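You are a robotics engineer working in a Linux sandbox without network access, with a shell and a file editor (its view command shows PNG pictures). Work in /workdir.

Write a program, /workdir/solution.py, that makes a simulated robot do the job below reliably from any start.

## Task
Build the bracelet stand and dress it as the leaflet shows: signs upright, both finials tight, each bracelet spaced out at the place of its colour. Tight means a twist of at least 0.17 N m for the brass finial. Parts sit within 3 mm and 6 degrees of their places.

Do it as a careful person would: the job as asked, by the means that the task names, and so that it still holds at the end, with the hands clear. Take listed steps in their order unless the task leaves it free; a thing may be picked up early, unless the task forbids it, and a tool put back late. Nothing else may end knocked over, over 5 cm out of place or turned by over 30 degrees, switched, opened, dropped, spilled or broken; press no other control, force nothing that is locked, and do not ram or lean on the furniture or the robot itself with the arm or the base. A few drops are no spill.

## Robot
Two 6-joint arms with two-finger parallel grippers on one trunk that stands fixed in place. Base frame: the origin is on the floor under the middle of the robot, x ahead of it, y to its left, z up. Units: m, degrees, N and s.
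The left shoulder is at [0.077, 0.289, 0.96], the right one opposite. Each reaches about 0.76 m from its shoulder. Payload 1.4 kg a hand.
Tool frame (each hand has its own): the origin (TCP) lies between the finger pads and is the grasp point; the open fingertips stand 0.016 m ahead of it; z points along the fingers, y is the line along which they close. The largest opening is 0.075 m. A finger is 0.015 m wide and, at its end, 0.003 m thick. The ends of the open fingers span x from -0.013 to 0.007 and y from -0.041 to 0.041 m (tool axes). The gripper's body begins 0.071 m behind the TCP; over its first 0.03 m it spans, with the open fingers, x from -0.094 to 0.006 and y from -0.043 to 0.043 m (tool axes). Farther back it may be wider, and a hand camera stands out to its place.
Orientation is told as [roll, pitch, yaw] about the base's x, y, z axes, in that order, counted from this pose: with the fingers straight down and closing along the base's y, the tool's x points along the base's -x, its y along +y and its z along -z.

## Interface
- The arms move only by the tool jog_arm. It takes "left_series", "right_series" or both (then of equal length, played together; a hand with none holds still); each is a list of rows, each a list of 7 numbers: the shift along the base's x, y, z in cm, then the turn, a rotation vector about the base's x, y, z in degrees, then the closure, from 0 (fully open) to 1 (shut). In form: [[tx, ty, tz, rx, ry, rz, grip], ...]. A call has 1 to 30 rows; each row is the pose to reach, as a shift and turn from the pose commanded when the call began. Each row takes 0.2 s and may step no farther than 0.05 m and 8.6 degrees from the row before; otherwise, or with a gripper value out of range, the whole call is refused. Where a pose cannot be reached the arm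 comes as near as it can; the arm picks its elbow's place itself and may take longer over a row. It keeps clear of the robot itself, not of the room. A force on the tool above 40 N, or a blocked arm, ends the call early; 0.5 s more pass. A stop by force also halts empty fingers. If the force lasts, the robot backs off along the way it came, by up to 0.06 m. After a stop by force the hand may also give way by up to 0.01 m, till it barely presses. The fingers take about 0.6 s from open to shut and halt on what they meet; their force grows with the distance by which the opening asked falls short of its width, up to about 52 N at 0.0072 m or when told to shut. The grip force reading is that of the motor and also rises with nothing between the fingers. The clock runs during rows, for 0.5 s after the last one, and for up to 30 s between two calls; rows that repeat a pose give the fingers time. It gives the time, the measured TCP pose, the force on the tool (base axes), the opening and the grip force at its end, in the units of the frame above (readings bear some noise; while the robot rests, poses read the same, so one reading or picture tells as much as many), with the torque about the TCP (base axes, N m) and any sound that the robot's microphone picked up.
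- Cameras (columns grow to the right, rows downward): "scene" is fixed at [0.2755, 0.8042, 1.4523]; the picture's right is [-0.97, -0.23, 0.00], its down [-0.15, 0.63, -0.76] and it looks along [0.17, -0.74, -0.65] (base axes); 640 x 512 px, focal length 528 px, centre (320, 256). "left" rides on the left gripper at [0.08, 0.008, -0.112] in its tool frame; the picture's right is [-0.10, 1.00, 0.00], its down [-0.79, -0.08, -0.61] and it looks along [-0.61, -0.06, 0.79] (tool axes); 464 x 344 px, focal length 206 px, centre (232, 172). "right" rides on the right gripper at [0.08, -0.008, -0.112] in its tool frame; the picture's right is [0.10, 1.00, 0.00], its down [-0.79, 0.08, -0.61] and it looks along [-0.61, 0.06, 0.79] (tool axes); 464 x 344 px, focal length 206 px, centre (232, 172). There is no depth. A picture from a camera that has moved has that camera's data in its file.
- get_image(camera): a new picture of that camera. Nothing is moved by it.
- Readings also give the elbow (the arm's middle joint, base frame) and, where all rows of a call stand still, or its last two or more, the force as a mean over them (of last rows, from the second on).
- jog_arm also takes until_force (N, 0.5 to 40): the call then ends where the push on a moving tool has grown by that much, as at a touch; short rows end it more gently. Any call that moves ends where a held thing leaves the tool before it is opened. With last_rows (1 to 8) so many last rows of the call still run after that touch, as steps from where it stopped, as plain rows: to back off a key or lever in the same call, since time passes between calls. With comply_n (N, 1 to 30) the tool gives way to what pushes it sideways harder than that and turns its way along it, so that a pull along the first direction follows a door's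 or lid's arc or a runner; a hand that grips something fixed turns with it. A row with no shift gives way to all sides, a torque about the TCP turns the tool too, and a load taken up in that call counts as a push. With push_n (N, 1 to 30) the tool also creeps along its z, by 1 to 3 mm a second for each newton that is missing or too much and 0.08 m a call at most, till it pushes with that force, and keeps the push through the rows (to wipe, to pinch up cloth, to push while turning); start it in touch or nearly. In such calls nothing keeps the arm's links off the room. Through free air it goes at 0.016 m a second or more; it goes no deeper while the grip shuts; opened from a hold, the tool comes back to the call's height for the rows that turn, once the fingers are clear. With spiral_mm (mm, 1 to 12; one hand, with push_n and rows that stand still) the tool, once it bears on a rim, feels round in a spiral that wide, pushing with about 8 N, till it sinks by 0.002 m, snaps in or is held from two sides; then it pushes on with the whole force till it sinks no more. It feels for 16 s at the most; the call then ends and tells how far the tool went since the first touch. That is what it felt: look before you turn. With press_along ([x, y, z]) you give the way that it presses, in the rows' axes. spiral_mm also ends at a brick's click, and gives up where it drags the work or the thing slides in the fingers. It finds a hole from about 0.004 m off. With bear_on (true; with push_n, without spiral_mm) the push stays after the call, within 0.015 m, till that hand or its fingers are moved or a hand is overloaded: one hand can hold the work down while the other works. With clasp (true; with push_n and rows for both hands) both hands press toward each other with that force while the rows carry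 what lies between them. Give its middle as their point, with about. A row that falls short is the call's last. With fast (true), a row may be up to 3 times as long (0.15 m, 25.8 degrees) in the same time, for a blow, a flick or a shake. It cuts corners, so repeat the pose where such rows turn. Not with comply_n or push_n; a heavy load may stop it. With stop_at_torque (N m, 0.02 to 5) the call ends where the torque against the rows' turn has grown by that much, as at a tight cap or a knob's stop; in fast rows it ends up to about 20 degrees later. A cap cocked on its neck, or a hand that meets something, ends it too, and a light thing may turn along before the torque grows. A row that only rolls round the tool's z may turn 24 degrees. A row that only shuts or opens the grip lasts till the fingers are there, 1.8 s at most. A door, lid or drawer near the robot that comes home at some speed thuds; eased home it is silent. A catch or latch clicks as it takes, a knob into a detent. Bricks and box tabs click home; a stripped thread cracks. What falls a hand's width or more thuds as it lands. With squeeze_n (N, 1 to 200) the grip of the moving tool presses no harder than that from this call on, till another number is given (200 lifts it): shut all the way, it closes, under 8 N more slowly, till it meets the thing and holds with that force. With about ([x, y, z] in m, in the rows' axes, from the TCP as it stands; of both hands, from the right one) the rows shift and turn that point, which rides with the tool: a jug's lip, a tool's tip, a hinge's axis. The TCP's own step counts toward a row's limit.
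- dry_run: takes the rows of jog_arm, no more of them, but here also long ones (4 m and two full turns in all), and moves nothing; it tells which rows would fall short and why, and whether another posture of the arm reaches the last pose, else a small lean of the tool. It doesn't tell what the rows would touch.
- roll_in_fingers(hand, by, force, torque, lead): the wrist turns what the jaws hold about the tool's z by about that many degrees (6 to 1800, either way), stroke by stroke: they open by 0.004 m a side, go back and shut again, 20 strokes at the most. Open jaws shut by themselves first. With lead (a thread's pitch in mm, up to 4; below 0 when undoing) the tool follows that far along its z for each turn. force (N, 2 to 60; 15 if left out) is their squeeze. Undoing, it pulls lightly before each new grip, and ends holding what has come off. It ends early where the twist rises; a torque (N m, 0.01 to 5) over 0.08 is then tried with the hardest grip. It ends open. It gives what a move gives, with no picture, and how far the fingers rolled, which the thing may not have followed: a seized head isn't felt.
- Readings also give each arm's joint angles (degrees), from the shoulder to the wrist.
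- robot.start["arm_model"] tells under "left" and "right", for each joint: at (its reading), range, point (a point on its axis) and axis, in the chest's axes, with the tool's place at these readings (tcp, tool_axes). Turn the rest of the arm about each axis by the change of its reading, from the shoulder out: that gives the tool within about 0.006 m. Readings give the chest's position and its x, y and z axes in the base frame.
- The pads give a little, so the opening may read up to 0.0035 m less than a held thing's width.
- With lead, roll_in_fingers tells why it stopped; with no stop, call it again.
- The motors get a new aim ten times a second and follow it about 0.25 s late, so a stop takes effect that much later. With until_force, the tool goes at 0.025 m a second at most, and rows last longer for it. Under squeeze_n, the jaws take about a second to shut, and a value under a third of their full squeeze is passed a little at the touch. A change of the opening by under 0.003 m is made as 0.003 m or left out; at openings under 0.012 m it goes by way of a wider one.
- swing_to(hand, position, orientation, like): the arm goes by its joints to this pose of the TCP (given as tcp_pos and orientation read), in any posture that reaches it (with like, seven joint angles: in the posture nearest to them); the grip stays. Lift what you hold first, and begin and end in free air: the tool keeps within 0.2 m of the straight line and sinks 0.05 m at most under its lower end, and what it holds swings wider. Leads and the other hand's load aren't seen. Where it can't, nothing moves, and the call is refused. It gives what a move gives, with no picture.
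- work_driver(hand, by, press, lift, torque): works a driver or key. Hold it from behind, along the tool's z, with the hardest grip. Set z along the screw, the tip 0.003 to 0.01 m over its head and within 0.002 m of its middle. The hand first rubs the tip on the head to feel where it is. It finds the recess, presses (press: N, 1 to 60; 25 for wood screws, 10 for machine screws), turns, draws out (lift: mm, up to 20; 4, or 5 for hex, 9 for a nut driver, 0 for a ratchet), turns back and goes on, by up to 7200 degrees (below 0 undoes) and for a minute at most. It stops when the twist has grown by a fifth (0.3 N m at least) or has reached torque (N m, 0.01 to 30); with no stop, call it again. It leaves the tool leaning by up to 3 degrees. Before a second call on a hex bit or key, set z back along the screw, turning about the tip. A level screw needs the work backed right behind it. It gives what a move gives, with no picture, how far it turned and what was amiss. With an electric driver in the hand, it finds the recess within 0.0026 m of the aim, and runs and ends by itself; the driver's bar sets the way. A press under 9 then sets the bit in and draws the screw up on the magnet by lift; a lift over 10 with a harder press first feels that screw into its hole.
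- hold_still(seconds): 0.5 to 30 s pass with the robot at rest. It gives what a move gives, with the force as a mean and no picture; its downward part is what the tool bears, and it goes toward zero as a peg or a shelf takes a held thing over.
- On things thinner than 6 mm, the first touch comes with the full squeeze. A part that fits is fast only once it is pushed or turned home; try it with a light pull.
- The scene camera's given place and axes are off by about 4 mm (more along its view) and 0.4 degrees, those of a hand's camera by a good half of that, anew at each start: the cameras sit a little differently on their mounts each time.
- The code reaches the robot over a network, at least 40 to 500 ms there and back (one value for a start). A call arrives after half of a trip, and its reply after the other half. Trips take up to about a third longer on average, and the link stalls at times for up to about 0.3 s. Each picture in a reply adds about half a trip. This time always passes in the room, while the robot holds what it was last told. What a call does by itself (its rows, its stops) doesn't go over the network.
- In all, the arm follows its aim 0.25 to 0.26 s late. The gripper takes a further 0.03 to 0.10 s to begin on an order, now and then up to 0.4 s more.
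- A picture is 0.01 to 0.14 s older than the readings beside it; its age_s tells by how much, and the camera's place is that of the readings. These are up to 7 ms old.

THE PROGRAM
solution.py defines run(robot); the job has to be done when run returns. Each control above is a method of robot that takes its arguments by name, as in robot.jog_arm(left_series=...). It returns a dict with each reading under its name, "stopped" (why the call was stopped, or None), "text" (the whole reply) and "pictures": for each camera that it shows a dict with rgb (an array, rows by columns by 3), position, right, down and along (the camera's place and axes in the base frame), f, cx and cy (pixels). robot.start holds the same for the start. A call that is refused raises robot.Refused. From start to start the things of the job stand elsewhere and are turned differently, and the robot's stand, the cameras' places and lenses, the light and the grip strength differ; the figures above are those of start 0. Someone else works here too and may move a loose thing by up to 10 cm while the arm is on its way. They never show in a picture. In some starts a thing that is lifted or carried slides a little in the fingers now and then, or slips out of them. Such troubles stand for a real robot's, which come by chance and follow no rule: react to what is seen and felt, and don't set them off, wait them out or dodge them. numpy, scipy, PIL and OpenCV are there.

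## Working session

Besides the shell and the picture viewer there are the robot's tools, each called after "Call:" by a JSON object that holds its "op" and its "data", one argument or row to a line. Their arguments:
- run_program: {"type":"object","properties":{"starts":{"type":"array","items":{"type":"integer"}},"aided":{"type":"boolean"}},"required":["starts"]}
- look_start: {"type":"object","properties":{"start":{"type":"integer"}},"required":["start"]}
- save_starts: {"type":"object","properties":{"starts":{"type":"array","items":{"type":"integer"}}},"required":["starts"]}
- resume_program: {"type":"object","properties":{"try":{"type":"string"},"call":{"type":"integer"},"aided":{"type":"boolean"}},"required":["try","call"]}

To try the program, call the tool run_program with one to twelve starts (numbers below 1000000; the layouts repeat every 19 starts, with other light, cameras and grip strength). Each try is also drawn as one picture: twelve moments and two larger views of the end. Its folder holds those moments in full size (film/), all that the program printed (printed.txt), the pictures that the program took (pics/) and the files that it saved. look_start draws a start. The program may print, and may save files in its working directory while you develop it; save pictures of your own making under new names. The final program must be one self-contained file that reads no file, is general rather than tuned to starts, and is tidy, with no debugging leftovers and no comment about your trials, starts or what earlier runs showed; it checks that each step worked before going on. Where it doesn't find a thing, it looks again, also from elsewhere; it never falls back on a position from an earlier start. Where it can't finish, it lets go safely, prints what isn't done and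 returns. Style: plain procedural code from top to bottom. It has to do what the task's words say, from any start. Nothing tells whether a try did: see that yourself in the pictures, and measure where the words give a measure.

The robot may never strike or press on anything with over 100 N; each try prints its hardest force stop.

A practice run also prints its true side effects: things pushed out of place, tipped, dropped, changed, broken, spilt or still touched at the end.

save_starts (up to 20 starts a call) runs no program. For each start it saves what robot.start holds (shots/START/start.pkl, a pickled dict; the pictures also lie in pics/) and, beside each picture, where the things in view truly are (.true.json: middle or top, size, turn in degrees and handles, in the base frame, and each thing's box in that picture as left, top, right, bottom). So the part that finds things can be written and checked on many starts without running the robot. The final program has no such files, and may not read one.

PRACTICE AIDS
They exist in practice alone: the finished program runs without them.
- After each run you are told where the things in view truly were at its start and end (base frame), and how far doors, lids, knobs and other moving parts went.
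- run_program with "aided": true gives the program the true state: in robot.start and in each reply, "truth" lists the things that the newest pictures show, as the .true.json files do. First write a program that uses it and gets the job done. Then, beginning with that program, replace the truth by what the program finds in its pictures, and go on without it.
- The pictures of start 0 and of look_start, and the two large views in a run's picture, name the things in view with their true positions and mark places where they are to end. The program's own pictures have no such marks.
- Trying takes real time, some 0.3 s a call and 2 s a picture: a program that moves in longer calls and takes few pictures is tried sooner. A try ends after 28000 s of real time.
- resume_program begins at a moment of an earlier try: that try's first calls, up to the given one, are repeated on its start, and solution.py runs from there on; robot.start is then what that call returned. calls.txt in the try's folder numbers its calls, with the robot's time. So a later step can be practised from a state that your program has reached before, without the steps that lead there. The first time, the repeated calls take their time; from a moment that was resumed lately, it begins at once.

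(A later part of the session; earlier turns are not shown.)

```bash
cd /workdir/dev; cat src/p0_head.py src/p1_arm.py src/p2_shapes.py
```

```text
import numpy as np
import cv2
from scipy.optimize import least_squares, linear_sum_assignment
from scipy.sparse.csgraph import dijkstra
from scipy.spatial.transform import Rotation
# ---------------------------------------------------------------- poses

def rot(turn):
    """Rotation matrix (or matrices) of a rotation vector in degrees."""
    return Rotation.from_rotvec(np.asarray(turn, float), degrees=True).as_matrix()


def turn_of(R):
    return Rotation.from_matrix(R[..., :3, :3]).as_rotvec(degrees=True)


def pose(R=np.eye(3), p=(0, 0, 0)):
    R, p = np.asarray(R, float), np.asarray(p, float)
    T = np.zeros(np.broadcast_shapes(R.shape[:-2], p.shape[:-1]) + (4, 4))
    T[..., :3, :3], T[..., :3, 3], T[..., 3, 3] = R, p, 1
    return T


def shift(x=0.0, y=0.0, z=0.0):
    return pose(p=(x, y, z))


def spin(x=0.0, y=0.0, z=0.0):
    return pose(rot((x, y, z)))


def nudge(step):
    """The pose of a shift (mm) and a turn (degrees) given as six numbers."""
    return pose(rot(step[..., 3:]), step[..., :3] / 1000)


def inv(T):
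    R = np.swapaxes(T[..., :3, :3], -1, -2)
    return pose(R, -np.einsum("...ij,...j->...i", R, T[..., :3, 3]))


def put(T, points):
    """Points (n, 3) carried by a pose, or by each of many poses."""
    return np.asarray(points, float) @ np.swapaxes(T[..., :3, :3], -1, -2) + T[..., None, :3, 3]


def moved(T, step):
    return pose(T[..., :3, :3], T[..., :3, 3] + step)


def turned(T, turn, about):
    R = rot(turn)
    return pose(R @ T[:3, :3], about + R @ (T[:3, 3] - about))


def blend(A, B, parts):
    """Poses at the given fractions of the straight way from A to B."""
    parts = np.asarray(parts, float)[:, None]
    return pose(rot(parts * turn_of(B @ inv(A))) @ A[:3, :3], A[:3, 3] + parts * (B[:3, 3] - A[:3, 3]))


def gap(A, B):
    """Distance and angle between two poses."""
    return (np.linalg.norm(A[..., :3, 3] - B[..., :3, 3], axis=-1),
            np.linalg.norm(turn_of(A @ inv(B)), axis=-1))


def yaw_of(T):
    return np.degrees(np.arctan2(T[1, 0], T[0, 0]))


def wrap(angle, period=360.0):
    return (angle + period / 2) % period - period / 2


def unit(v):
    return v / np.maximum(np.linalg.norm(v, axis=-1, keepdims=True), 1e-12)


def downward(heading=0.0, tilt=0.0, lean=0.0):
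    """Tool with the fingers down, tilted toward its heading and leant about its own x."""
    return spin(z=heading) @ spin(y=180 - tilt) @ spin(x=lean)


# ---------------------------------------------------------------- kinematics

SIDE = {"left": 1.0, "right": -1.0}
OTHER = {"left": "right", "right": "left"}
JOINT_RANGE = np.array([[-148, 173], [-88, 118], [2, 175], [-88, 88], [2, 178], [-118, 118]], float)
UPPER_ARM, FOREARM, FOREARM_BEND, WRIST = 0.264, 0.2522, 13.76, 0.074
HAND = np.array([0.044, 0.0, 0.1663])
FULL_OPEN = 0.075
CAMERA_MOUNT = {"left": pose(rot([-28.46, -31.36, 91.73]), [0.0795, 0.0079, -0.1127]),
                "right": pose(rot([-30.57, -27.70, 81.06]), [0.0795, -0.0081, -0.1118])}


def shoulder(hand):
    return np.array([0.06, 0.3 * SIDE[hand], 0.96])


def about_axis(axis, angle):
    c, s = np.cos(np.radians(angle)), np.sin(np.radians(angle))
    i, j = (axis + 1) % 3, (axis + 2) % 3
    R = np.zeros(np.shape(angle) + (3, 3))
    R[..., axis, axis], R[..., i, i], R[..., j, j], R[..., i, j], R[..., j, i] = 1, c, c, -s, s
    return R


def chain(hand, q):
    """Elbow, wrist pitch joint, wrist frame and tool pose for joint angles (..., 6)."""
    s, q = SIDE[hand], np.moveaxis(np.asarray(q, float), -1, 0)
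    R = about_axis(2, -s * q[0])
    elbow = shoulder(hand) + 0.02 * R[..., 0] + UPPER_ARM * (R @ about_axis(1, q[1]))[..., 2]
    knuckle = elbow + FOREARM * (R @ about_axis(1, q[1] + q[2] - FOREARM_BEND))[..., 2]
    R = R @ about_axis(1, q[1] + q[2] + q[3])
    wrist = pose(R, knuckle + WRIST * R[..., 2])
    R = R @ about_axis(0, -s * (q[4] - 90)) @ about_axis(2, -s * q[5])
    return elbow, knuckle, wrist, pose(R, wrist[..., :3, 3] + R @ HAND)


def forward(hand, q):
    return chain(hand, q)[3]


def inverse(hand, T):
    """Joint angles (elbow up) for tool poses; NaN where the arm is too short."""
    s = SIDE[hand]
    w = np.moveaxis(T[..., :3, 3] - T[..., :3, :3] @ HAND - shoulder(hand), -1, 0)
    heading = np.degrees(np.arctan2(w[1], w[0]))
    A = about_axis(2, -heading) @ T[..., :3, :3]
    pitch = np.arctan2(A[..., 0, 2], A[..., 2, 2]) % (2 * np.pi)
    swing = np.degrees(np.arcsin(np.clip(-A[..., 1, 2], -1, 1)))
    roll = np.degrees(np.arctan2(A[..., 1, 0], A[..., 1, 1]))
    r, z = np.hypot(w[0], w[1]) - 0.02 - WRIST * np.sin(pitch), w[2] - WRIST * np.cos(pitch)
    c = (r * r + z * z - UPPER_ARM ** 2 - FOREARM ** 2) / (2 * UPPER_ARM * FOREARM)
    bend = np.where(np.abs(c) <= 1, np.arccos(np.clip(c, -1, 1)), np.nan)
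    lean = np.degrees(np.arctan2(r, z) - np.arctan2(FOREARM * np.sin(bend), UPPER_ARM + FOREARM * np.cos(bend)))
    elbow = np.degrees(bend) + FOREARM_BEND
    return np.stack([-s * heading, lean, elbow, np.degrees(pitch) - lean - elbow, 90 - s * swing, -s * roll], -1)


def jacobian(hand, q):
    """Tool shift (m) and turn (rad) for each radian of each joint."""
    T = forward(hand, np.vstack([q, q + 0.01 * np.eye(6)]))
    return np.vstack([(T[1:, :3, 3] - T[0, :3, 3]).T, np.radians(turn_of(T[1:] @ inv(T[0]))).T]) / np.radians(0.01)


def weight_torque(hand, q):
    """Torque (N m) with which each joint holds the arm up."""
    steps = np.asarray(q)[..., None, :] + np.vstack([np.zeros(6), 0.01 * np.eye(6)])
    elbow, knuckle, wrist, tool = chain(hand, steps)
    body = put(tool, [[-0.044, 0, -0.11]])[..., 0, 2]
    height = 1.22 * elbow[..., 2] + 0.72 * knuckle[..., 2] + 0.64 * wrist[..., 2, 3] + 0.6 * body
    return 9.81 * (height[..., 1:] - height[..., :1]) / np.radians(0.01)


# ---------------------------------------------------------------- shapes of the things (sizes in mm)

TABLE_Z = 0.74
# Materials: mean and spread of log red/green, log blue/green and log brightness, each relative to the table top.
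MATERIALS = {
    "table": (0.01, -0.01, -0.15, 0.02, 0.035, 0.35),
    "walnut": (0.35, -0.21, -0.95, 0.045, 0.05, 0.35),
    "oak": (0.25, -0.35, -0.7, 0.06, 0.08, 0.4),
    "brass": (0.27, -0.68, -0.9, 0.08, 0.22, 0.4),
    "velvet": (-0.03, 0.16, -1.05, 0.03, 0.045, 0.4),
    "grey": (0.02, 0.05, -0.9, 0.03, 0.04, 0.4),
    "pale": (0.0, 0.02, -0.3, 0.03, 0.04, 0.35),
    "paper": (-0.01, 0.1, 0.0, 0.03, 0.05, 0.3),
    "black": (0.08, 0.0, -2.1, 0.11, 0.1, 0.5),
    "red": (1.0, 0.0, -1.2, 0.25, 0.08, 0.35),
    "laced": (0.14, -0.22, -0.6, 0.07, 0.1, 0.45),
}
MATERIAL = {name: k for k, name in enumerate(MATERIALS)}
AXES = np.eye(3)


def spaced(half, step):
    n = int(np.ceil(2 * half / step))
    return (np.arange(n) + 0.5) * 2 * half / n - half


def block(size, centre, material, step=6):
    """A box as edge samples (point, direction, two face normals, outline only), skin samples, solid and opaque cores."""
    half, centre = np.array(size) / 2, np.array(centre, float)
    edges, skin = [], []
    for k in range(3):
        i, j = (k + 1) % 3, (k + 2) % 3
        for a in (-1, 1):
            for b in (-1, 1):
                corner = centre + a * half[i] * AXES[i] + b * half[j] * AXES[j]
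                edges += [np.r_[corner + t * AXES[k], AXES[k], a * AXES[i], b * AXES[j], 0] for t in spaced(half[k], step)]
            skin += [np.r_[centre + a * half[k] * AXES[k] + u * AXES[i] + v * AXES[j], a * AXES[k], MATERIAL[material]]
                     for u in spaced(half[i], step) for v in spaced(half[j], step)]
    return {"edges": edges, "skin": skin, "solids": [(pose(p=centre), half, -1)], "cores": [(pose(p=centre), half)]}


def drum(radius, length, centre, axis, material, cap=None, wall=None, step=6):
    """The same for a cylinder along one axis, or for a tube with that wall."""
    centre, along = np.array(centre, float), AXES[axis]
    ray = lambda a: np.cos(a) * AXES[(axis + 1) % 3] + np.sin(a) * AXES[(axis + 2) % 3]
    edges, skin = [], []
    for a in np.arange(32) * np.pi / 16:
        edges += [np.r_[centre + radius * ray(a) + t * along, along, ray(a - np.pi / 32), ray(a + np.pi / 32), 1]
                  for t in spaced(length / 2, 1.5 * step)]
    for r, out, paint in [(radius, 1, material)] + ([(radius - wall, -1, cap)] if wall else []):
        for a in spaced(np.pi, min(step / r, 0.4)):
            edges += [np.r_[centre + r * ray(a) + end * length / 2 * along, ray(a + np.pi / 2), end * along, out * ray(a), 0]
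                      for end in (-1, 1)]
            skin += [np.r_[centre + r * ray(a) + t * along, out * ray(a), MATERIAL[paint]] for t in spaced(length / 2, step)]
    frame = lambda a, r: pose(np.array([ray(a), ray(a + np.pi / 2), along]).T, centre + r * ray(a))
    if wall:
        solid = (frame(0, 0), np.array([wall, wall, length]) / 2, radius - wall / 2)
        cores = [(frame(a, solid[2]), np.array([wall - 1, radius / 2, length]) / 2) for a in np.arange(12) * np.pi / 6]
    else:
        skin += [np.r_[centre + r * ray(a) + end * length / 2 * along, end * along, MATERIAL[cap or material]]
                 for end in (-1, 1) for r in spaced(radius / 2, step) + radius / 2 for a in spaced(np.pi, step / r)]
        solid = (frame(0, 0), np.array([radius, radius, length / 2]), 0)
        cores = [(frame(a, 0), solid[1] * [0.69, 0.69, 1]) for a in (0, np.pi / 4)]
    return {"edges": edges, "skin": skin, "solids": [solid], "cores": cores}


def mouth(size, centre, up, material, step=4):
    """The rim of a rectangular hole in a level face, and what is seen in it."""
    half, centre, normal = np.array(size) / 2, np.array(centre, float), up * AXES[2]
    edges = [np.r_[centre + a * half[1 - k] * AXES[1 - k] + t * AXES[k], AXES[k], normal, normal, 0]
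             for k in (0, 1) for a in (-1, 1) for t in spaced(half[k], step)]
    skin = [np.r_[centre + [u, v, 0], normal, MATERIAL[material]]
            for u in spaced(half[0], step) for v in spaced(half[1], step)] if material else []
    return {"edges": edges, "skin": skin, "solids": [], "cores": [], "holes": [(pose(p=centre), np.r_[half, 1], -1)]}


def patch(piece):
    """Only the colour of a piece."""
    return {**piece, "edges": [], "solids": [], "cores": []}


def distance_to(solids, points):
    """Signed distance from points to the nearest solid: a box, or a cylinder or tube with that middle radius."""
    frames, halves, middles = solids
    local = put(inv(frames), points)
    across = np.abs(np.hypot(local[..., :1], local[..., 1:2]) - middles[:, None, None]) * [1, 0]
    over = np.abs(np.where(middles[:, None, None] < 0, local, np.concatenate([across, local[..., 2:]], -1))) - halves[:, None]
    return (np.linalg.norm(np.maximum(over, 0), axis=-1) + np.minimum(over.max(-1), 0)).min(0)


def stacked(rows):
    """Rows of a pose and sizes in mm as one array for each column, in m."""
    frames, *sizes = map(np.array, zip(*rows))
    return pose(frames[:, :3, :3], frames[:, :3, 3] / 1000), *[size / 1000 for size in sizes]


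def shape(*pieces):
    """Join pieces; skin that lies in a hole or against another piece is dropped."""
    order, skin = np.random.default_rng(0).permutation, []
    for piece in pieces:
        others = [solid for other in pieces if other is not piece for solid in other["solids"] + other.get("holes", [])]
        own = np.reshape(piece["skin"], (-1, 7))
        skin += list(own[distance_to(stacked(others), own[:, :3] / 1000) > 0.0001] if others else own)
    edges, skin = order([row for piece in pieces for row in piece["edges"]]), order(skin)
    edges[:, :3] /= 1000
    skin[:, :3] /= 1000
    frames, cores = stacked([core for piece in pieces for core in piece["cores"]])
    return {"edges": edges, "skin": skin, "frames": frames, "cores": cores - 0.0003,
            "solids": stacked([solid for piece in pieces for solid in piece["solids"]]),
            "radius": np.linalg.norm(edges[:, :3], axis=1).max()}


def finger_shape():
    """The outline of the open fingers as their camera sees it."""
    corners = np.array([[-41.6, 2, -23.3], [-26.2, 0.5, -8.1], [-9.7, 0.6, 14.9], [4.8, 0, 15], [4.8, 2.9, 15.4],
                        [4.8, 7.8, -11.6], [4.8, 15.1, -29.1], [4.8, 21.2, -43.8]]) + [0, 500 * FULL_OPEN, 0]
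    edges = [np.r_[((a + b) / 2 + t * unit(b - a)) / 1000, unit(b - a), [0.6, 0, -0.8] * 2, 0]
             for line in (corners, corners * [1, -1, 1]) for a, b in zip(line, line[1:])
             for t in spaced(np.linalg.norm(b - a) / 2, 3)]
    return {"edges": np.array(edges), "frames": np.zeros((0, 4, 4)), "cores": np.zeros((0, 3))}


def post_shape(shaft):
    return shape(block((20, 20, shaft), (0, 0, shaft / 2), "oak"), block((14, 14, TENON), (0, 0, shaft + TENON / 2), "oak"),
                 drum(2.4, STUD, (0, 0, shaft + TENON + STUD / 2), 2, "brass", step=4))


def sign_shape(material):
    return shape(block((4, 54, 54), (0, 0, 0), material, 5))


TENON, STUD = 46, 12
SHAFT = {"short post": 69, "tall post": 154}
SOCKET_X = {"short post": -30, "tall post": 66}
SLOT_X, SLOT_Y = -86, {"cream sign": 64, "black sign": 0, "red sign": -64}
POCKET_X = (-72, -24, 24, 72)
SHAPES = {
    "base": shape(block((208, 204, 28), (0, 0, -14), "walnut", 8),
                  *[mouth((21, 21), (x, 0, 0), 1, "black") for x in SOCKET_X.values()],
                  *[mouth((5.2, 55.4), (SLOT_X, y, 0), 1, "black", 7) for y in SLOT_Y.values()]),
    "slab": shape(block((206, 206, 28), (0, 0, -14), "walnut", 8)),
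    "bar": shape(block((36, 46, 46), (0, 0, 0), "oak"), *[mouth((15, 15), (0, 0, 23 * up), up, None) for up in (-1, 1)],
                 *[drum(22, 107, (71.5 * end, 0, 0), 0, "velvet", "brass", step=8) for end in (-1, 1)]),
    "short post": post_shape(SHAFT["short post"]),
    "tall post": post_shape(SHAFT["tall post"]),
    "collar": shape(*[block((40, 9, 9), (0, 15.5 * end, 0), "brass", 4) for end in (-1, 1)],
                    *[block((9, 40, 9), (15.5 * end, 0, 0), "brass", 4) for end in (-1, 1)]),
    "finial": shape(drum(12, 14.5, (0, 0, -3.75), 2, "brass", step=4), drum(8, 5, (0, 0, 6), 2, "brass", step=4)),
    "cream sign": sign_shape("pale"),
    "black sign": sign_shape("black"),
    "red sign": sign_shape("red"),
    "bracelet": shape(drum(31.7, 19.5, (0, 0, 0), 0, "laced", "black", wall=2.4)),
    "tray": shape(block((210, 72, 16), (0, 0, 0), "grey", 8), *[mouth((26, 54), (x, 0, 8), 1, "grey", 8) for x in POCKET_X]),
    "rack": shape(block((104, 72, 22), (0, 0, 0), "pale")),
    "holder": shape(block((44, 94, 30), (0, 0, 0), "pale")),
    "leaflet": shape(block((3, 420, 310), (0, 0, 155), "paper", 50), patch(block((3.4, 420, 10), (0, 0, 6), "paper", 8)),
                     patch(block((3, 420, 20), (0, 0, -15), "table", 10)),
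                     {**block((200, 430, 315), (103, 0, 157), "paper", 200), "edges": [], "skin": []}),
    "trunk": shape(block((370, 910, 36), (-20, 0, 839), "black", 50), block((90, 90, 900), (-100, 0, 1200), "black", 90)),
    "low clutter": shape(block((900, 1600, 75), (600, 0, 37), "table", 400)),
    "high clutter": shape(block((900, 1600, 75), (600, 0, 37), "table", 400), block((700, 1600, 215), (720, 0, 107), "table", 400),
                          block((300, 1600, 270), (870, 0, 135), "table", 400)),
    "fingers": finger_shape(),
}
# The ways in which each kind lies on the table, and the turn after which it looks the same.
POST_RESTS = {"upright": (shift(z=0.006), 90), "lying": (shift(z=0.01) @ spin(y=90), 360)}
SIGN_RESTS = {"upright": (shift(z=0.033), 180), "lying": (shift(z=0.002) @ spin(y=90), 90)}
RESTS = {
    "base": {"upright": (shift(z=0.028), 360)},
    "slab": {"upright": (shift(z=0.028), 90)},
    "bar": {"upright": (shift(z=0.023), 180), "lying": (shift(z=0.023) @ spin(x=90), 180)},
    "short post": POST_RESTS, "tall post": POST_RESTS,
    "collar": {"upright": (shift(z=0.0045), 90)},
    "finial": {"upright": (shift(z=0.011), 1), "lying": (shift(z=0.012) @ spin(y=90), 360)},
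    "cream sign": SIGN_RESTS, "black sign": SIGN_RESTS, "red sign": SIGN_RESTS,
    "bracelet": {"upright": (shift(z=0.035), 180), "lying": (shift(z=0.01) @ spin(y=90), 1)},
    "tray": {"upright": (shift(z=0.008), 180)},
    "leaflet": {"upright": (spin(y=31), 90)},
}
```

```bash
cd /workdir/dev; cat src/p3_vision.py
```

```text
# ---------------------------------------------------------------- pictures

def colour_tables():
    """For each colour bin: how much likelier each material is than the background, and which dye it shows."""
    bins = np.stack(np.meshgrid(*[low + (np.arange(n) + 0.5) * step for low, step, n in COLOUR_BINS], indexing="ij"), -1)
    bins, model = bins.reshape(-1, 1, 3), np.array(list(MATERIALS.values()))
    spread = np.sqrt(model[:, 3:] ** 2 + (np.array([0.015, 0.02, 0]) * (0.7 - np.minimum(bins[..., 2:], 0))) ** 2)
    likely = np.exp(-0.5 * (((bins - model[:, :3]) / spread) ** 2).sum(-1)) / spread.prod(-1) + 1
    verdicts = np.clip(np.log(2 * likely / (likely.mean(1) + likely[:, 0])[:, None]) / 1.5, -1, 1)
    walnut, oak, paper, laced = [verdicts[:, MATERIAL[name]] for name in ("walnut", "oak", "paper", "laced")]
    tints, rays = bins[:, 0, :2] - LACE, np.array(list(HUES.values())) - LACE
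    dyes = (unit(tints) @ unit(rays).T > 0.95) & ((np.linalg.norm(tints, axis=1) > 0.3) & (np.maximum(walnut, oak) < 0.3))[:, None]
    laced[:] = np.max([2 * dyes.any(1) - 1, laced, 0.5 * paper], 0)
    return verdicts.astype(np.float32), dyes


LACE = (0.12, -0.17)
HUES = {"teal": (-1.0, 0.08), "blue": (-0.4, 0.6), "purple": (0.43, 0.55), "red": (0.85, -0.02),
        "orange": (0.75, -0.52), "yellow": (0.22, -1.1), "green": (-0.6, -0.6)}
COLOUR_BINS = [(-1.0, 0.025, 104), (-1.5, 0.03, 84), (-3.0, 0.25, 14)]
COLOUR_TABLE, DYE_TABLE = colour_tables()


def project(picture, X):
    return X[..., :2] / np.maximum(X[..., 2:], 1e-3) * picture["f"] + picture["centre"]


def in_sight(picture, X, pixels):
    """Whether points fall on a part of the picture that the gripper leaves free, and their places in it."""
    rows, columns = picture["free"].shape
    u = np.clip(pixels[..., 0] + 0.5, 0, columns - 1).astype(np.int32)
    v = np.clip(pixels[..., 1] + 0.5, 0, rows - 1).astype(np.int32)
    place = v * columns + u
    return picture["free"].ravel()[place] & (X[..., 2] > 0.02), place


def gripper_pieces(width):
    """Corners of convex pieces (tool frame) that cover the fingers and the gripper's body."""
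    tip = np.array([[5, 0, 15], [-10, 0, 15], [5, 3, 15], [5, 8, -12], [-26, 0, -8], [5, 0, -30]]) / 1000
    root = np.array([[5, 8, -12], [5, 24, -50], [5, 0, -60], [5, 14, -70], [-26, 0, -8], [-48, 0, -29], [-92, 0, -48]]) / 1000
    body = np.array([[x, y, z] for x, z in ((7, -64), (7, -95), (-94, -50), (-94, -95)) for y in (-44, 44)]) / 1000
    return [(piece + [0, width / 2, 0]) * [1, side, 1] for piece in (tip, root) for side in (-1, 1)] + [body]


def develop(shot, hand, mount, width, way):
    """A picture made ready for fitting: colour bins, edge directions and the part that the gripper leaves free."""
    seen_from = pose(Rotation.from_matrix(np.array([shot["right"], shot["down"], shot["along"]]).T).as_matrix(), shot["position"])
    smooth = cv2.GaussianBlur(shot["rgb"].astype(np.float32), (0, 0), 0.6)
    picture = {"hand": hand, "q": inverse(hand, seen_from @ inv(CAMERA_MOUNT[hand])), "way": way, "width": width,
               "smooth": np.round(smooth).astype(np.uint8), "f": shot["f"], "centre": np.array([shot["cx"], shot["cy"]]) - 0.5}
    free = np.zeros(smooth.shape[:2], np.uint8)
    free[3:-3, 3:-3] = 1
    for piece in gripper_pieces(width):
        outline = cv2.convexHull(np.round(project(picture, put(inv(mount), piece))).astype(np.int32))
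        cv2.fillPoly(free, [outline], 0)
        cv2.polylines(free, [outline], True, 0, 5)
    picture["free"] = free > 0
    shade = np.log(smooth + 12)
    du, dv = cv2.Sobel(shade, cv2.CV_32F, 1, 0) / 8, cv2.Sobel(shade, cv2.CV_32F, 0, 1) / 8
    uu, vv, uv = [cv2.GaussianBlur(product.sum(-1), (0, 0), 1.3) for product in (du * du, dv * dv, du * dv)]
    picture["grain"] = np.float16(np.stack([uu - vv, 2 * uv], -1) / (uu + vv + 0.004)[..., None]).reshape(-1, 2)
    return picture


def tints_of(picture, places=slice(None)):
    """Log red/green, log blue/green and log brightness of pixels."""
    shade = np.log(picture["smooth"].reshape(-1, 3)[places] + np.float32(12))
    return shade @ np.float32([[1, 0, 1 / 3], [-1, -1, 1 / 3], [0, 1, 1 / 3]])


def table_pixels(picture, eye):
    """Tints of the pixels that look at the stretch of table in front of the robot."""
    x, y = np.meshgrid(np.arange(0.3, 0.72, 0.01), np.arange(-0.5, 0.6, 0.01))
    X = put(inv(eye), np.stack([x.ravel(), y.ravel(), np.full(x.size, TABLE_Z)], -1))
    seen, place = in_sight(picture, X, project(picture, X))
    return tints_of(picture, place[seen])


def balance(picture, eye, cast):
    """Refer the colours to those of the table top, and bin them."""
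    tints = table_pixels(picture, eye)
    tints = tints[np.abs(tints[:, :2] - cast[:2]).max(1) < 0.06]
    level = np.percentile(tints[:, 2], 75) if len(tints) > 150 else cast[2]
    tints = (tints_of(picture) - np.float32([cast[0], cast[1], level])).T
    index = [np.clip((tint - low) / step, 0, n - 1).astype(int) for tint, (low, step, n) in zip(tints, COLOUR_BINS)]
    picture["bins"] = np.ravel_multi_index(index, [n for _, _, n in COLOUR_BINS]).astype(np.int32)


# ---------------------------------------------------------------- fitting shapes to pictures

def first_hit(eye, ways, frames, halves):
    """How far along each way from the eye it meets each box, in lengths of that way."""
    back = inv(frames)
    start, ways = put(back, [eye]), ways @ np.swapaxes(back[:, :3, :3], 1, 2) + 1e-12
    a, b = (-halves[:, None] - start) / ways, (halves[:, None] - start) / ways
    enter, leave = np.minimum(a, b).max(-1), np.maximum(a, b).min(-1)
    return np.where((enter < leave) & (enter > 0), enter, np.inf)


def view_of(picture, eye, covers=()):
    """A picture with its camera's pose, and the depth at which known things (kind, pose) cover it."""
    view = {"picture": picture, "eye": eye, "depth": np.full(picture["free"].size, 9, np.float16)}
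    for kind, T in covers:
        cover(view, kind, T)
    return view


def cover(view, kind, T):
    picture = view["picture"]
    depth = view["depth"].reshape(picture["free"].shape)
    for frame, half in zip(inv(view["eye"]) @ T @ SHAPES[kind]["frames"], SHAPES[kind]["cores"] + 0.001):
        corners = put(frame, CORNERS * half)
        pixels = np.clip(project(picture, corners), 0, depth.shape[::-1])
        (u0, v0), (u1, v1) = pixels.min(0).astype(int), np.ceil(pixels.max(0)).astype(int)
        if corners[:, 2].max() > 0 and u1 > u0 and v1 > v0:
            flat = (np.stack(np.meshgrid(np.arange(u0, u1, 2), np.arange(v0, v1, 2)), -1) + 0.5 - picture["centre"]) / picture["f"]
            hits = first_hit(np.zeros(3), np.insert(flat.reshape(-1, 2), 2, 1, 1), frame[None], half[None]).reshape(flat.shape[:2])
            depth[v0:v1, u0:u1] = np.minimum(depth[v0:v1, u0:u1], hits.repeat(2, 0).repeat(2, 1)[:v1 - v0, :u1 - u0])


def edges_in_view(view, T, edges):
    """Pixels and normals of edge samples at poses T in the camera, and which are outlines or creases in sight."""
    picture = view["picture"]
    X, turn = put(T, edges[:, :3]), np.swapaxes(T[..., :3, :3], -1, -2)
    eye = inv(T)[..., None, :3, 3]
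    sight = unit(edges[:, :3] - eye)
    a, b = (sight * edges[:, 6:9]).sum(-1), (sight * edges[:, 9:12]).sum(-1)
    pixels, along = project(picture, X), edges[:, 3:6] @ turn
    normal = unit((along[..., :2] * X[..., 2:] - X[..., :2] * along[..., 2:])[..., ::-1] * [1, -1])
    seen, place = in_sight(picture, X, pixels)
    seen &= view["depth"][place] > X[..., 2] - 0.004
    outline = seen & np.where(edges[:, 12] > 0, a * b < 0, (np.minimum(a, b) < -0.1) & ((a * b < 0) | (a == b)))
    crease = seen & ~outline & (edges[:, 12] == 0) & (np.maximum(a, b) < 0)
    return pixels, normal, place, outline, crease


def likeness(kind, poses, views, samples=120):
    """How well a shape at each pose fits the colours and edges of the views (-1 to 1), and how much of it is seen."""
    skin, edges = SHAPES[kind]["skin"][:samples], SHAPES[kind]["edges"][:2 * samples]
    sums = np.zeros((4, len(poses)))
    for view in views:
        picture, cameras = view["picture"], inv(view["eye"]) @ poses
        ahead = np.nonzero(cameras[:, 2, 3] > 0.3 * np.linalg.norm(cameras[:, :3, 3], axis=1))[0]
        for some in np.array_split(ahead, len(ahead) // 1000 + 1):
            T = cameras[some]
            X = put(T, skin[:, :3])
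            seen, place = in_sight(picture, X, project(picture, X))
            facing = -(unit(X) * (skin[:, 3:6] @ np.swapaxes(T[:, :3, :3], 1, 2))).sum(-1)
            near = 1 / np.maximum(np.linalg.norm(T[:, :3, 3], axis=1), 0.3) ** 2
            weight = seen * np.maximum(facing, 0) * (view["depth"][place] > X[..., 2] - 0.004)
            sums[0, some] += near * (weight * COLOUR_TABLE[picture["bins"][place], skin[:, 6].astype(int)]).sum(1)
            sums[1, some] += near * weight.sum(1)
            _, normal, place, outline, _ = edges_in_view(view, T, edges)
            grain = picture["grain"][place]
            agree = grain[..., 0] * (normal[..., 0] ** 2 - normal[..., 1] ** 2) + grain[..., 1] * 2 * normal.prod(-1)
            sums[2, some] += near * (outline * agree).sum(1)
            sums[3, some] += near * outline.sum(1)
    doubt = 0.25 * len(skin)
    return sums[0] / (sums[1] + doubt), sums[2] / (sums[3] + doubt)


def trace(view, kind, T, reach):
    """Look across each visible edge sample for the nearest clear edge in the picture."""
    picture, form = view["picture"], SHAPES[kind]
    edges = form["edges"]
    pixels, normal, _, outline, crease = edges_in_view(view, inv(view["eye"]) @ T, edges)
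    seen = np.nonzero(outline | crease & (reach < 4))[0]
    eye = (inv(T) @ view["eye"])[:3, 3]
    seen = seen[(first_hit(eye, edges[seen, :3] - eye, form["frames"], form["cores"]) > 0.995).all(0)]
    if not len(seen):
        return None
    pixels, normal, steps = pixels[seen], normal[seen], np.arange(-reach - 1, reach + 1.01, 0.5)
    profile = np.float32(0)
    for aside in (-1.2, 0, 1.2):
        where = (pixels[:, None] + normal[:, None] * steps[:, None] + aside * normal[:, None, ::-1] * [1, -1]).astype(np.float32)
        profile = profile + cv2.remap(picture["smooth"], where[..., 0], where[..., 1], cv2.INTER_LINEAR, borderMode=cv2.BORDER_REPLICATE) / 3
    slope = np.linalg.norm(profile[:, 2:] - profile[:, :-2], axis=-1)
    before, peak, after, steps = slope[:, :-2], slope[:, 1:-1], slope[:, 2:], steps[2:-2]
    strength = peak / (profile[:, 2:-2].mean(-1) + 25) * ((peak >= before) & (peak >= after))
    best = (np.sqrt(strength) * np.exp(-0.5 * (steps / (0.8 * reach)) ** 2)).argmax(1)
    a, b, c, strength = [array[np.arange(len(best)), best] for array in (before, peak, after, strength)]
    offset = steps[best] + 0.5 * np.clip(0.5 * (a - c) / (a - 2 * b + c - 1e-6), -0.5, 0.5)
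    return {"points": edges[seen, :3], "pixels": pixels + normal * offset[:, None], "normal": normal, "which": seen,
            "weight": np.clip((strength - 0.04) / 0.2, 0, 1) * np.where(outline[seen], 1, 0.4), "outline": outline[seen]}


def refine(kind, start, views, spread, reach=4, axes=None):
    """Fit a shape's pose to the edges in the views. The pose may leave the start by the spread (3 mm, 3 degrees)
    in the given axes. Gives the pose, the share of outline found, its number of samples and the fit's information."""
    axes = pose(p=start[:3, 3]) if axes is None else axes
    stiffness = np.diag((np.array(spread, float) * np.repeat([0.001, np.pi / 180], 3)) ** -2.0)
    T, reaches = start, [reach * 0.62 ** k for k in range(8) if reach * 0.62 ** k > 2.2] + [2, 2]
    for reach in reaches:
        traces = [(view, trace(view, kind, T, reach)) for view in views]
        traces = [(view, found) for view, found in traces if found]
        if not traces:
            return start, 0.0, 0, np.zeros((6, 6))
        scale = max(0.35 * reach - 0.1, 0.6)
        for _ in range(3):
            information, pull, misses = np.zeros((6, 6)), np.zeros(6), []
            for view, found in traces:
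                camera = inv(view["eye"]) @ axes
                local = put(inv(axes) @ T, found["points"])
                X, normal = put(camera, local), found["normal"]
                miss = ((found["pixels"] - project(view["picture"], X)) * normal).sum(1)
                slope = np.c_[normal, -(normal * X[:, :2]).sum(1) / X[:, 2]] * view["picture"]["f"] / X[:, 2:] @ camera[:3, :3]
                J = np.c_[slope, np.cross(local, slope)]
                weight = found["weight"] / (1 + (miss / scale) ** 2) ** 2 / (2 * scale) ** 2
                information += J.T @ (J * weight[:, None])
                pull += J.T @ (weight * miss)
                misses.append(((np.abs(miss) < 1) & (found["weight"] > 0.1))[found["outline"]])
            off = inv(axes) @ T @ inv(start) @ axes
            step = np.linalg.solve(information + stiffness, pull - stiffness @ np.r_[off[:3, 3], np.radians(turn_of(off))])
            T = axes @ pose(rot(np.degrees(step[3:])), step[:3]) @ inv(axes) @ T
    hits = np.concatenate(misses)
    return T, hits.sum() / (len(hits) + 3), len(hits), information


# ---------------------------------------------------------------- finding things on the table

CELL = 0.004
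SHARES_ROOM = [{"bracelet", "tray"}, {"short post", "tall post", "holder"}, {"cream sign", "black sign", "red sign", "rack"}]
TABLE = np.array([[0.1, -0.8], [1.0, 0.8]])


def on_table(points, margin):
    return ((points[..., :2] >= TABLE[0] + margin) & (points[..., :2] <= TABLE[1] - margin)).all(-1)


def chart(views, low, high):
    """A grid over part of the table, for which the views' verdicts on each material are gathered height by height."""
    return {"views": views, "low": np.array(low), "size": np.ceil((np.array(high) - low) / CELL).astype(int), "layers": {}}


def layer(grid, level):
    if level not in grid["layers"]:
        x, y = np.meshgrid(*[grid["low"][k] + CELL * np.arange(grid["size"][k]) for k in (0, 1)], indexing="ij")
        points = np.stack([x.ravel(), y.ravel(), np.full(x.size, TABLE_Z + 2 * CELL * level)], -1)
        total, weights = np.zeros((x.size, len(MATERIALS)), np.float32), np.full(x.size, 1, np.float32)
        for view in grid["views"]:
            X = put(inv(view["eye"]), points)
            seen, place = in_sight(view["picture"], X, project(view["picture"], X))
            seen = np.nonzero(seen & (view["depth"][place] > X[:, 2] - 0.01))[0]
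            weight = (np.maximum((X[seen] ** 2).sum(1), 0.09) ** -1.5).astype(np.float32) / 3
            total[seen] += weight[:, None] * COLOUR_TABLE[view["picture"]["bins"][place[seen]]]
            weights[seen] += weight
        grid["layers"][level] = (total / weights[:, None]).T.reshape(-1, *x.shape).copy()
    return grid["layers"][level]


def yaws_for(kind, rest):
    period = RESTS[kind][rest][1]
    return spaced(period / 2, np.clip(0.35 / SHAPES[kind]["radius"], 5, 15))


def hunches(kind, rest, grid, count):
    """The poses on the grid, lying in one way, whose colours fit best."""
    resting, skin = RESTS[kind][rest][0], SHAPES[kind]["skin"]
    best, best_yaw = np.full(grid["size"], -1.0), np.zeros(grid["size"])
    for yaw in yaws_for(kind, rest):
        T = spin(z=yaw) @ resting
        shown = skin[skin[:, 3:6] @ T[:3, :3].T @ [-0.5, 0, 0.85] > 0.2][:48]
        score = np.zeros(grid["size"], np.float32)
        for (x, y, z), material in zip(put(T, shown[:, :3]) / CELL, shown[:, 6].astype(int)):
            score += np.roll(layer(grid, round(z / 2))[material], (-round(x), -round(y)), (0, 1)) / len(shown)
        best_yaw[score > best], best = yaw, np.maximum(best, score)
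    cells = np.argwhere((best >= cv2.dilate(best, np.ones((3, 3)))) & (best > -0.3))
    cells = cells[np.argsort(-best[tuple(cells.T)])]
    cells = cells[on_table(grid["low"] + CELL * cells, 0.0)][:count]
    places = np.c_[grid["low"] + CELL * cells, np.full(len(cells), TABLE_Z)]
    return pose(rot(best_yaw[tuple(cells.T)][:, None] * AXES[2]), places) @ resting


def scatter(T, spread, count, axes=None):
    """Poses strewn about a pose by the spread (3 mm, 3 degrees) in the given axes; the first is the pose itself."""
    steps = np.random.default_rng(1).normal(size=(count, 6)) * spread * (np.arange(count) > 0)[:, None]
    axes = pose(p=T[:3, 3]) if axes is None else axes
    return axes @ nudge(steps) @ inv(axes) @ T


def best_views(views, T, count=5):
    """The views that show a place from nearest and with least in the way."""
    merits = []
    for view in views:
        X = put(inv(view["eye"]), T[:3, 3] + CORNERS * 0.02)
        seen, place = in_sight(view["picture"], X, project(view["picture"], X))
        merits.append((seen & (view["depth"][place] > X[:, 2] - 0.03)).mean() / np.linalg.norm(X[0]) ** 2)
    return [views[k] for k in np.argsort(merits)[::-1][:count] if merits[k] > 0]


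def settle_on(kind, T, views, spread):
    """Search about a pose, then fit the edges. Gives the pose and its merit."""
    for part in (1, 0.4):
        poses = scatter(T, part * np.array(spread), 120)
        T = poses[np.argmax(sum(likeness(kind, poses, views, 60)))]
    T, found, _, _ = refine(kind, T, views, np.maximum(spread, 0.3), 3)
    colour, edge = likeness(kind, T[None], views, 200)
    return T, float(found + colour[0] + 2 * edge[0]) / 4


def is_vacant(kind, poses, without=()):
    """Whether a thing could be at each pose, given those that are known."""
    mates = [other for group in SHARES_ROOM if kind in group for other in group - {kind}]
    skip = [name for name, thing in THINGS.items() if thing["kind"] in mates or thing["state"] in ("held", "guessed") or name in without]
    centres = np.array([thing["pose"][:3, 3] for name, thing in THINGS.items() if name not in skip])
    apart = np.linalg.norm(poses[..., None, :3, 3] - centres, axis=-1).min(-1)
    return (thing_room(kind, poses, ["table", *skip]) > -0.005) & (apart > min(0.02, SHAPES[kind]["radius"]) * (1 + 4 * (kind == "tray")))


def try_poses(kind, rest, poses, scores, views, tries):
    """Fit the most promising of these poses. Gives (merit, rest, pose) for each."""
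    radius, found, taken = SHAPES[kind]["radius"], [], []
    slack, turn = max(4, 40 * radius), np.clip(0.25 / radius, 2.5, 10)
    spread = [slack, slack, 2 if rest == "upright" and kind != "tray" else 0, 0, 0, turn]
    poses = poses[np.argsort(-scores)[:200]]
    for T in poses[is_vacant(kind, poses)]:
        if len(taken) < tries and all(gap(T, other)[0] > 0.0045 * slack for other in taken):
            taken.append(T)
            T, merit = settle_on(kind, T, best_views(views, T), spread)
            found.append((merit, rest, T))
    return found


def find(kind, views, rests, tries=6):
    """Likely poses of a kind of thing anywhere on the table."""
    grid, found = chart(views, TABLE[0] - 0.05, TABLE[1]), []
    for rest in rests:
        poses = hunches(kind, rest, grid, 200)
        found += try_poses(kind, rest, poses, sum(likeness(kind, poses, views, 60)), views, tries)
    return found


def search(kind, views, rests, centre, reach):
    """The same near one place, by trying every pose there."""
    steps, found = spaced(reach, max(0.005, 0.06 * SHAPES[kind]["radius"])), []
    places = np.array([[centre[0] + x, centre[1] + y, TABLE_Z] for x in steps for y in steps if np.hypot(x, y) <= reach])
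    near = best_views(views, pose(p=centre), 4)
    for rest in rests:
        poses = np.vstack([moved(spin(z=yaw) @ RESTS[kind][rest][0], places) for yaw in yaws_for(kind, rest)])
        found += try_poses(kind, rest, poses, sum(likeness(kind, poses, near, 30)), views, 3)
    return found


def hues_of(T, views):
    """For a bracelet, the share of its outside that shows each colour; white is the lack of any."""
    skin, dyes = SHAPES["bracelet"]["skin"], [np.zeros((20, len(HUES)))]
    skin = skin[skin[:, 6] == MATERIAL["laced"]]
    for view in best_views(views, T, 8):
        camera = inv(view["eye"]) @ T
        X = put(camera, skin[:, :3])
        seen, place = in_sight(view["picture"], X, project(view["picture"], X))
        seen &= (view["depth"][place] > X[:, 2] - 0.006) & ((unit(X) * (skin[:, 3:6] @ camera[:3, :3].T)).sum(1) < -0.2)
        dyes.append(DYE_TABLE[view["picture"]["bins"][place[seen]]])
    shares = np.sqrt(np.vstack(dyes).mean(0))
    return dict(zip([*HUES, "white"], [*shares, 0.45 - shares.max()]))


def find_table(grid):
    """Note the stretch that the table top covers."""
    bare = cv2.morphologyEx((layer(grid, 0)[MATERIAL["table"]] > 0.15).astype(np.uint8), cv2.MORPH_OPEN, np.ones((3, 3)))
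    x, y = [grid["low"][k] + CELL * np.arange(grid["size"][k]) for k in (0, 1)]
    near = x[np.argmax(bare[:, np.abs(y) < 0.55].mean(1) > 0.12)]
    across = y[bare[(x > near) & (x < near + 0.4)].mean(0) > 0.3]
    TABLE[:] = [[near, across.min(initial=-0.5)], [near + 0.65, across.max(initial=0.5)]]


def odd_spots(views):
    """Places on the table where something lies that isn't known, the oddest first."""
    grid = chart(views, TABLE[0] + 0.008, TABLE[1] - 0.02)
    odd = cv2.GaussianBlur(np.maximum(0.2 - layer(grid, 0)[MATERIAL["table"]], 0), (0, 0), 4)
    cells, spots = np.argwhere(odd > -1)[np.argsort(-odd.ravel())[:np.count_nonzero(odd > 0.1)]], []
    places = np.c_[grid["low"] + CELL * cells, np.full(len(cells), TABLE_Z + 0.02)]
    places = places[room_round(places[:, None], 0.0, ["table", "unknown"]) > 0.01] if len(cells) else places
    while len(places):
        spots.append(places[0])
        places = places[np.linalg.norm(places - places[0], axis=1) > 0.05]
    return spots
```

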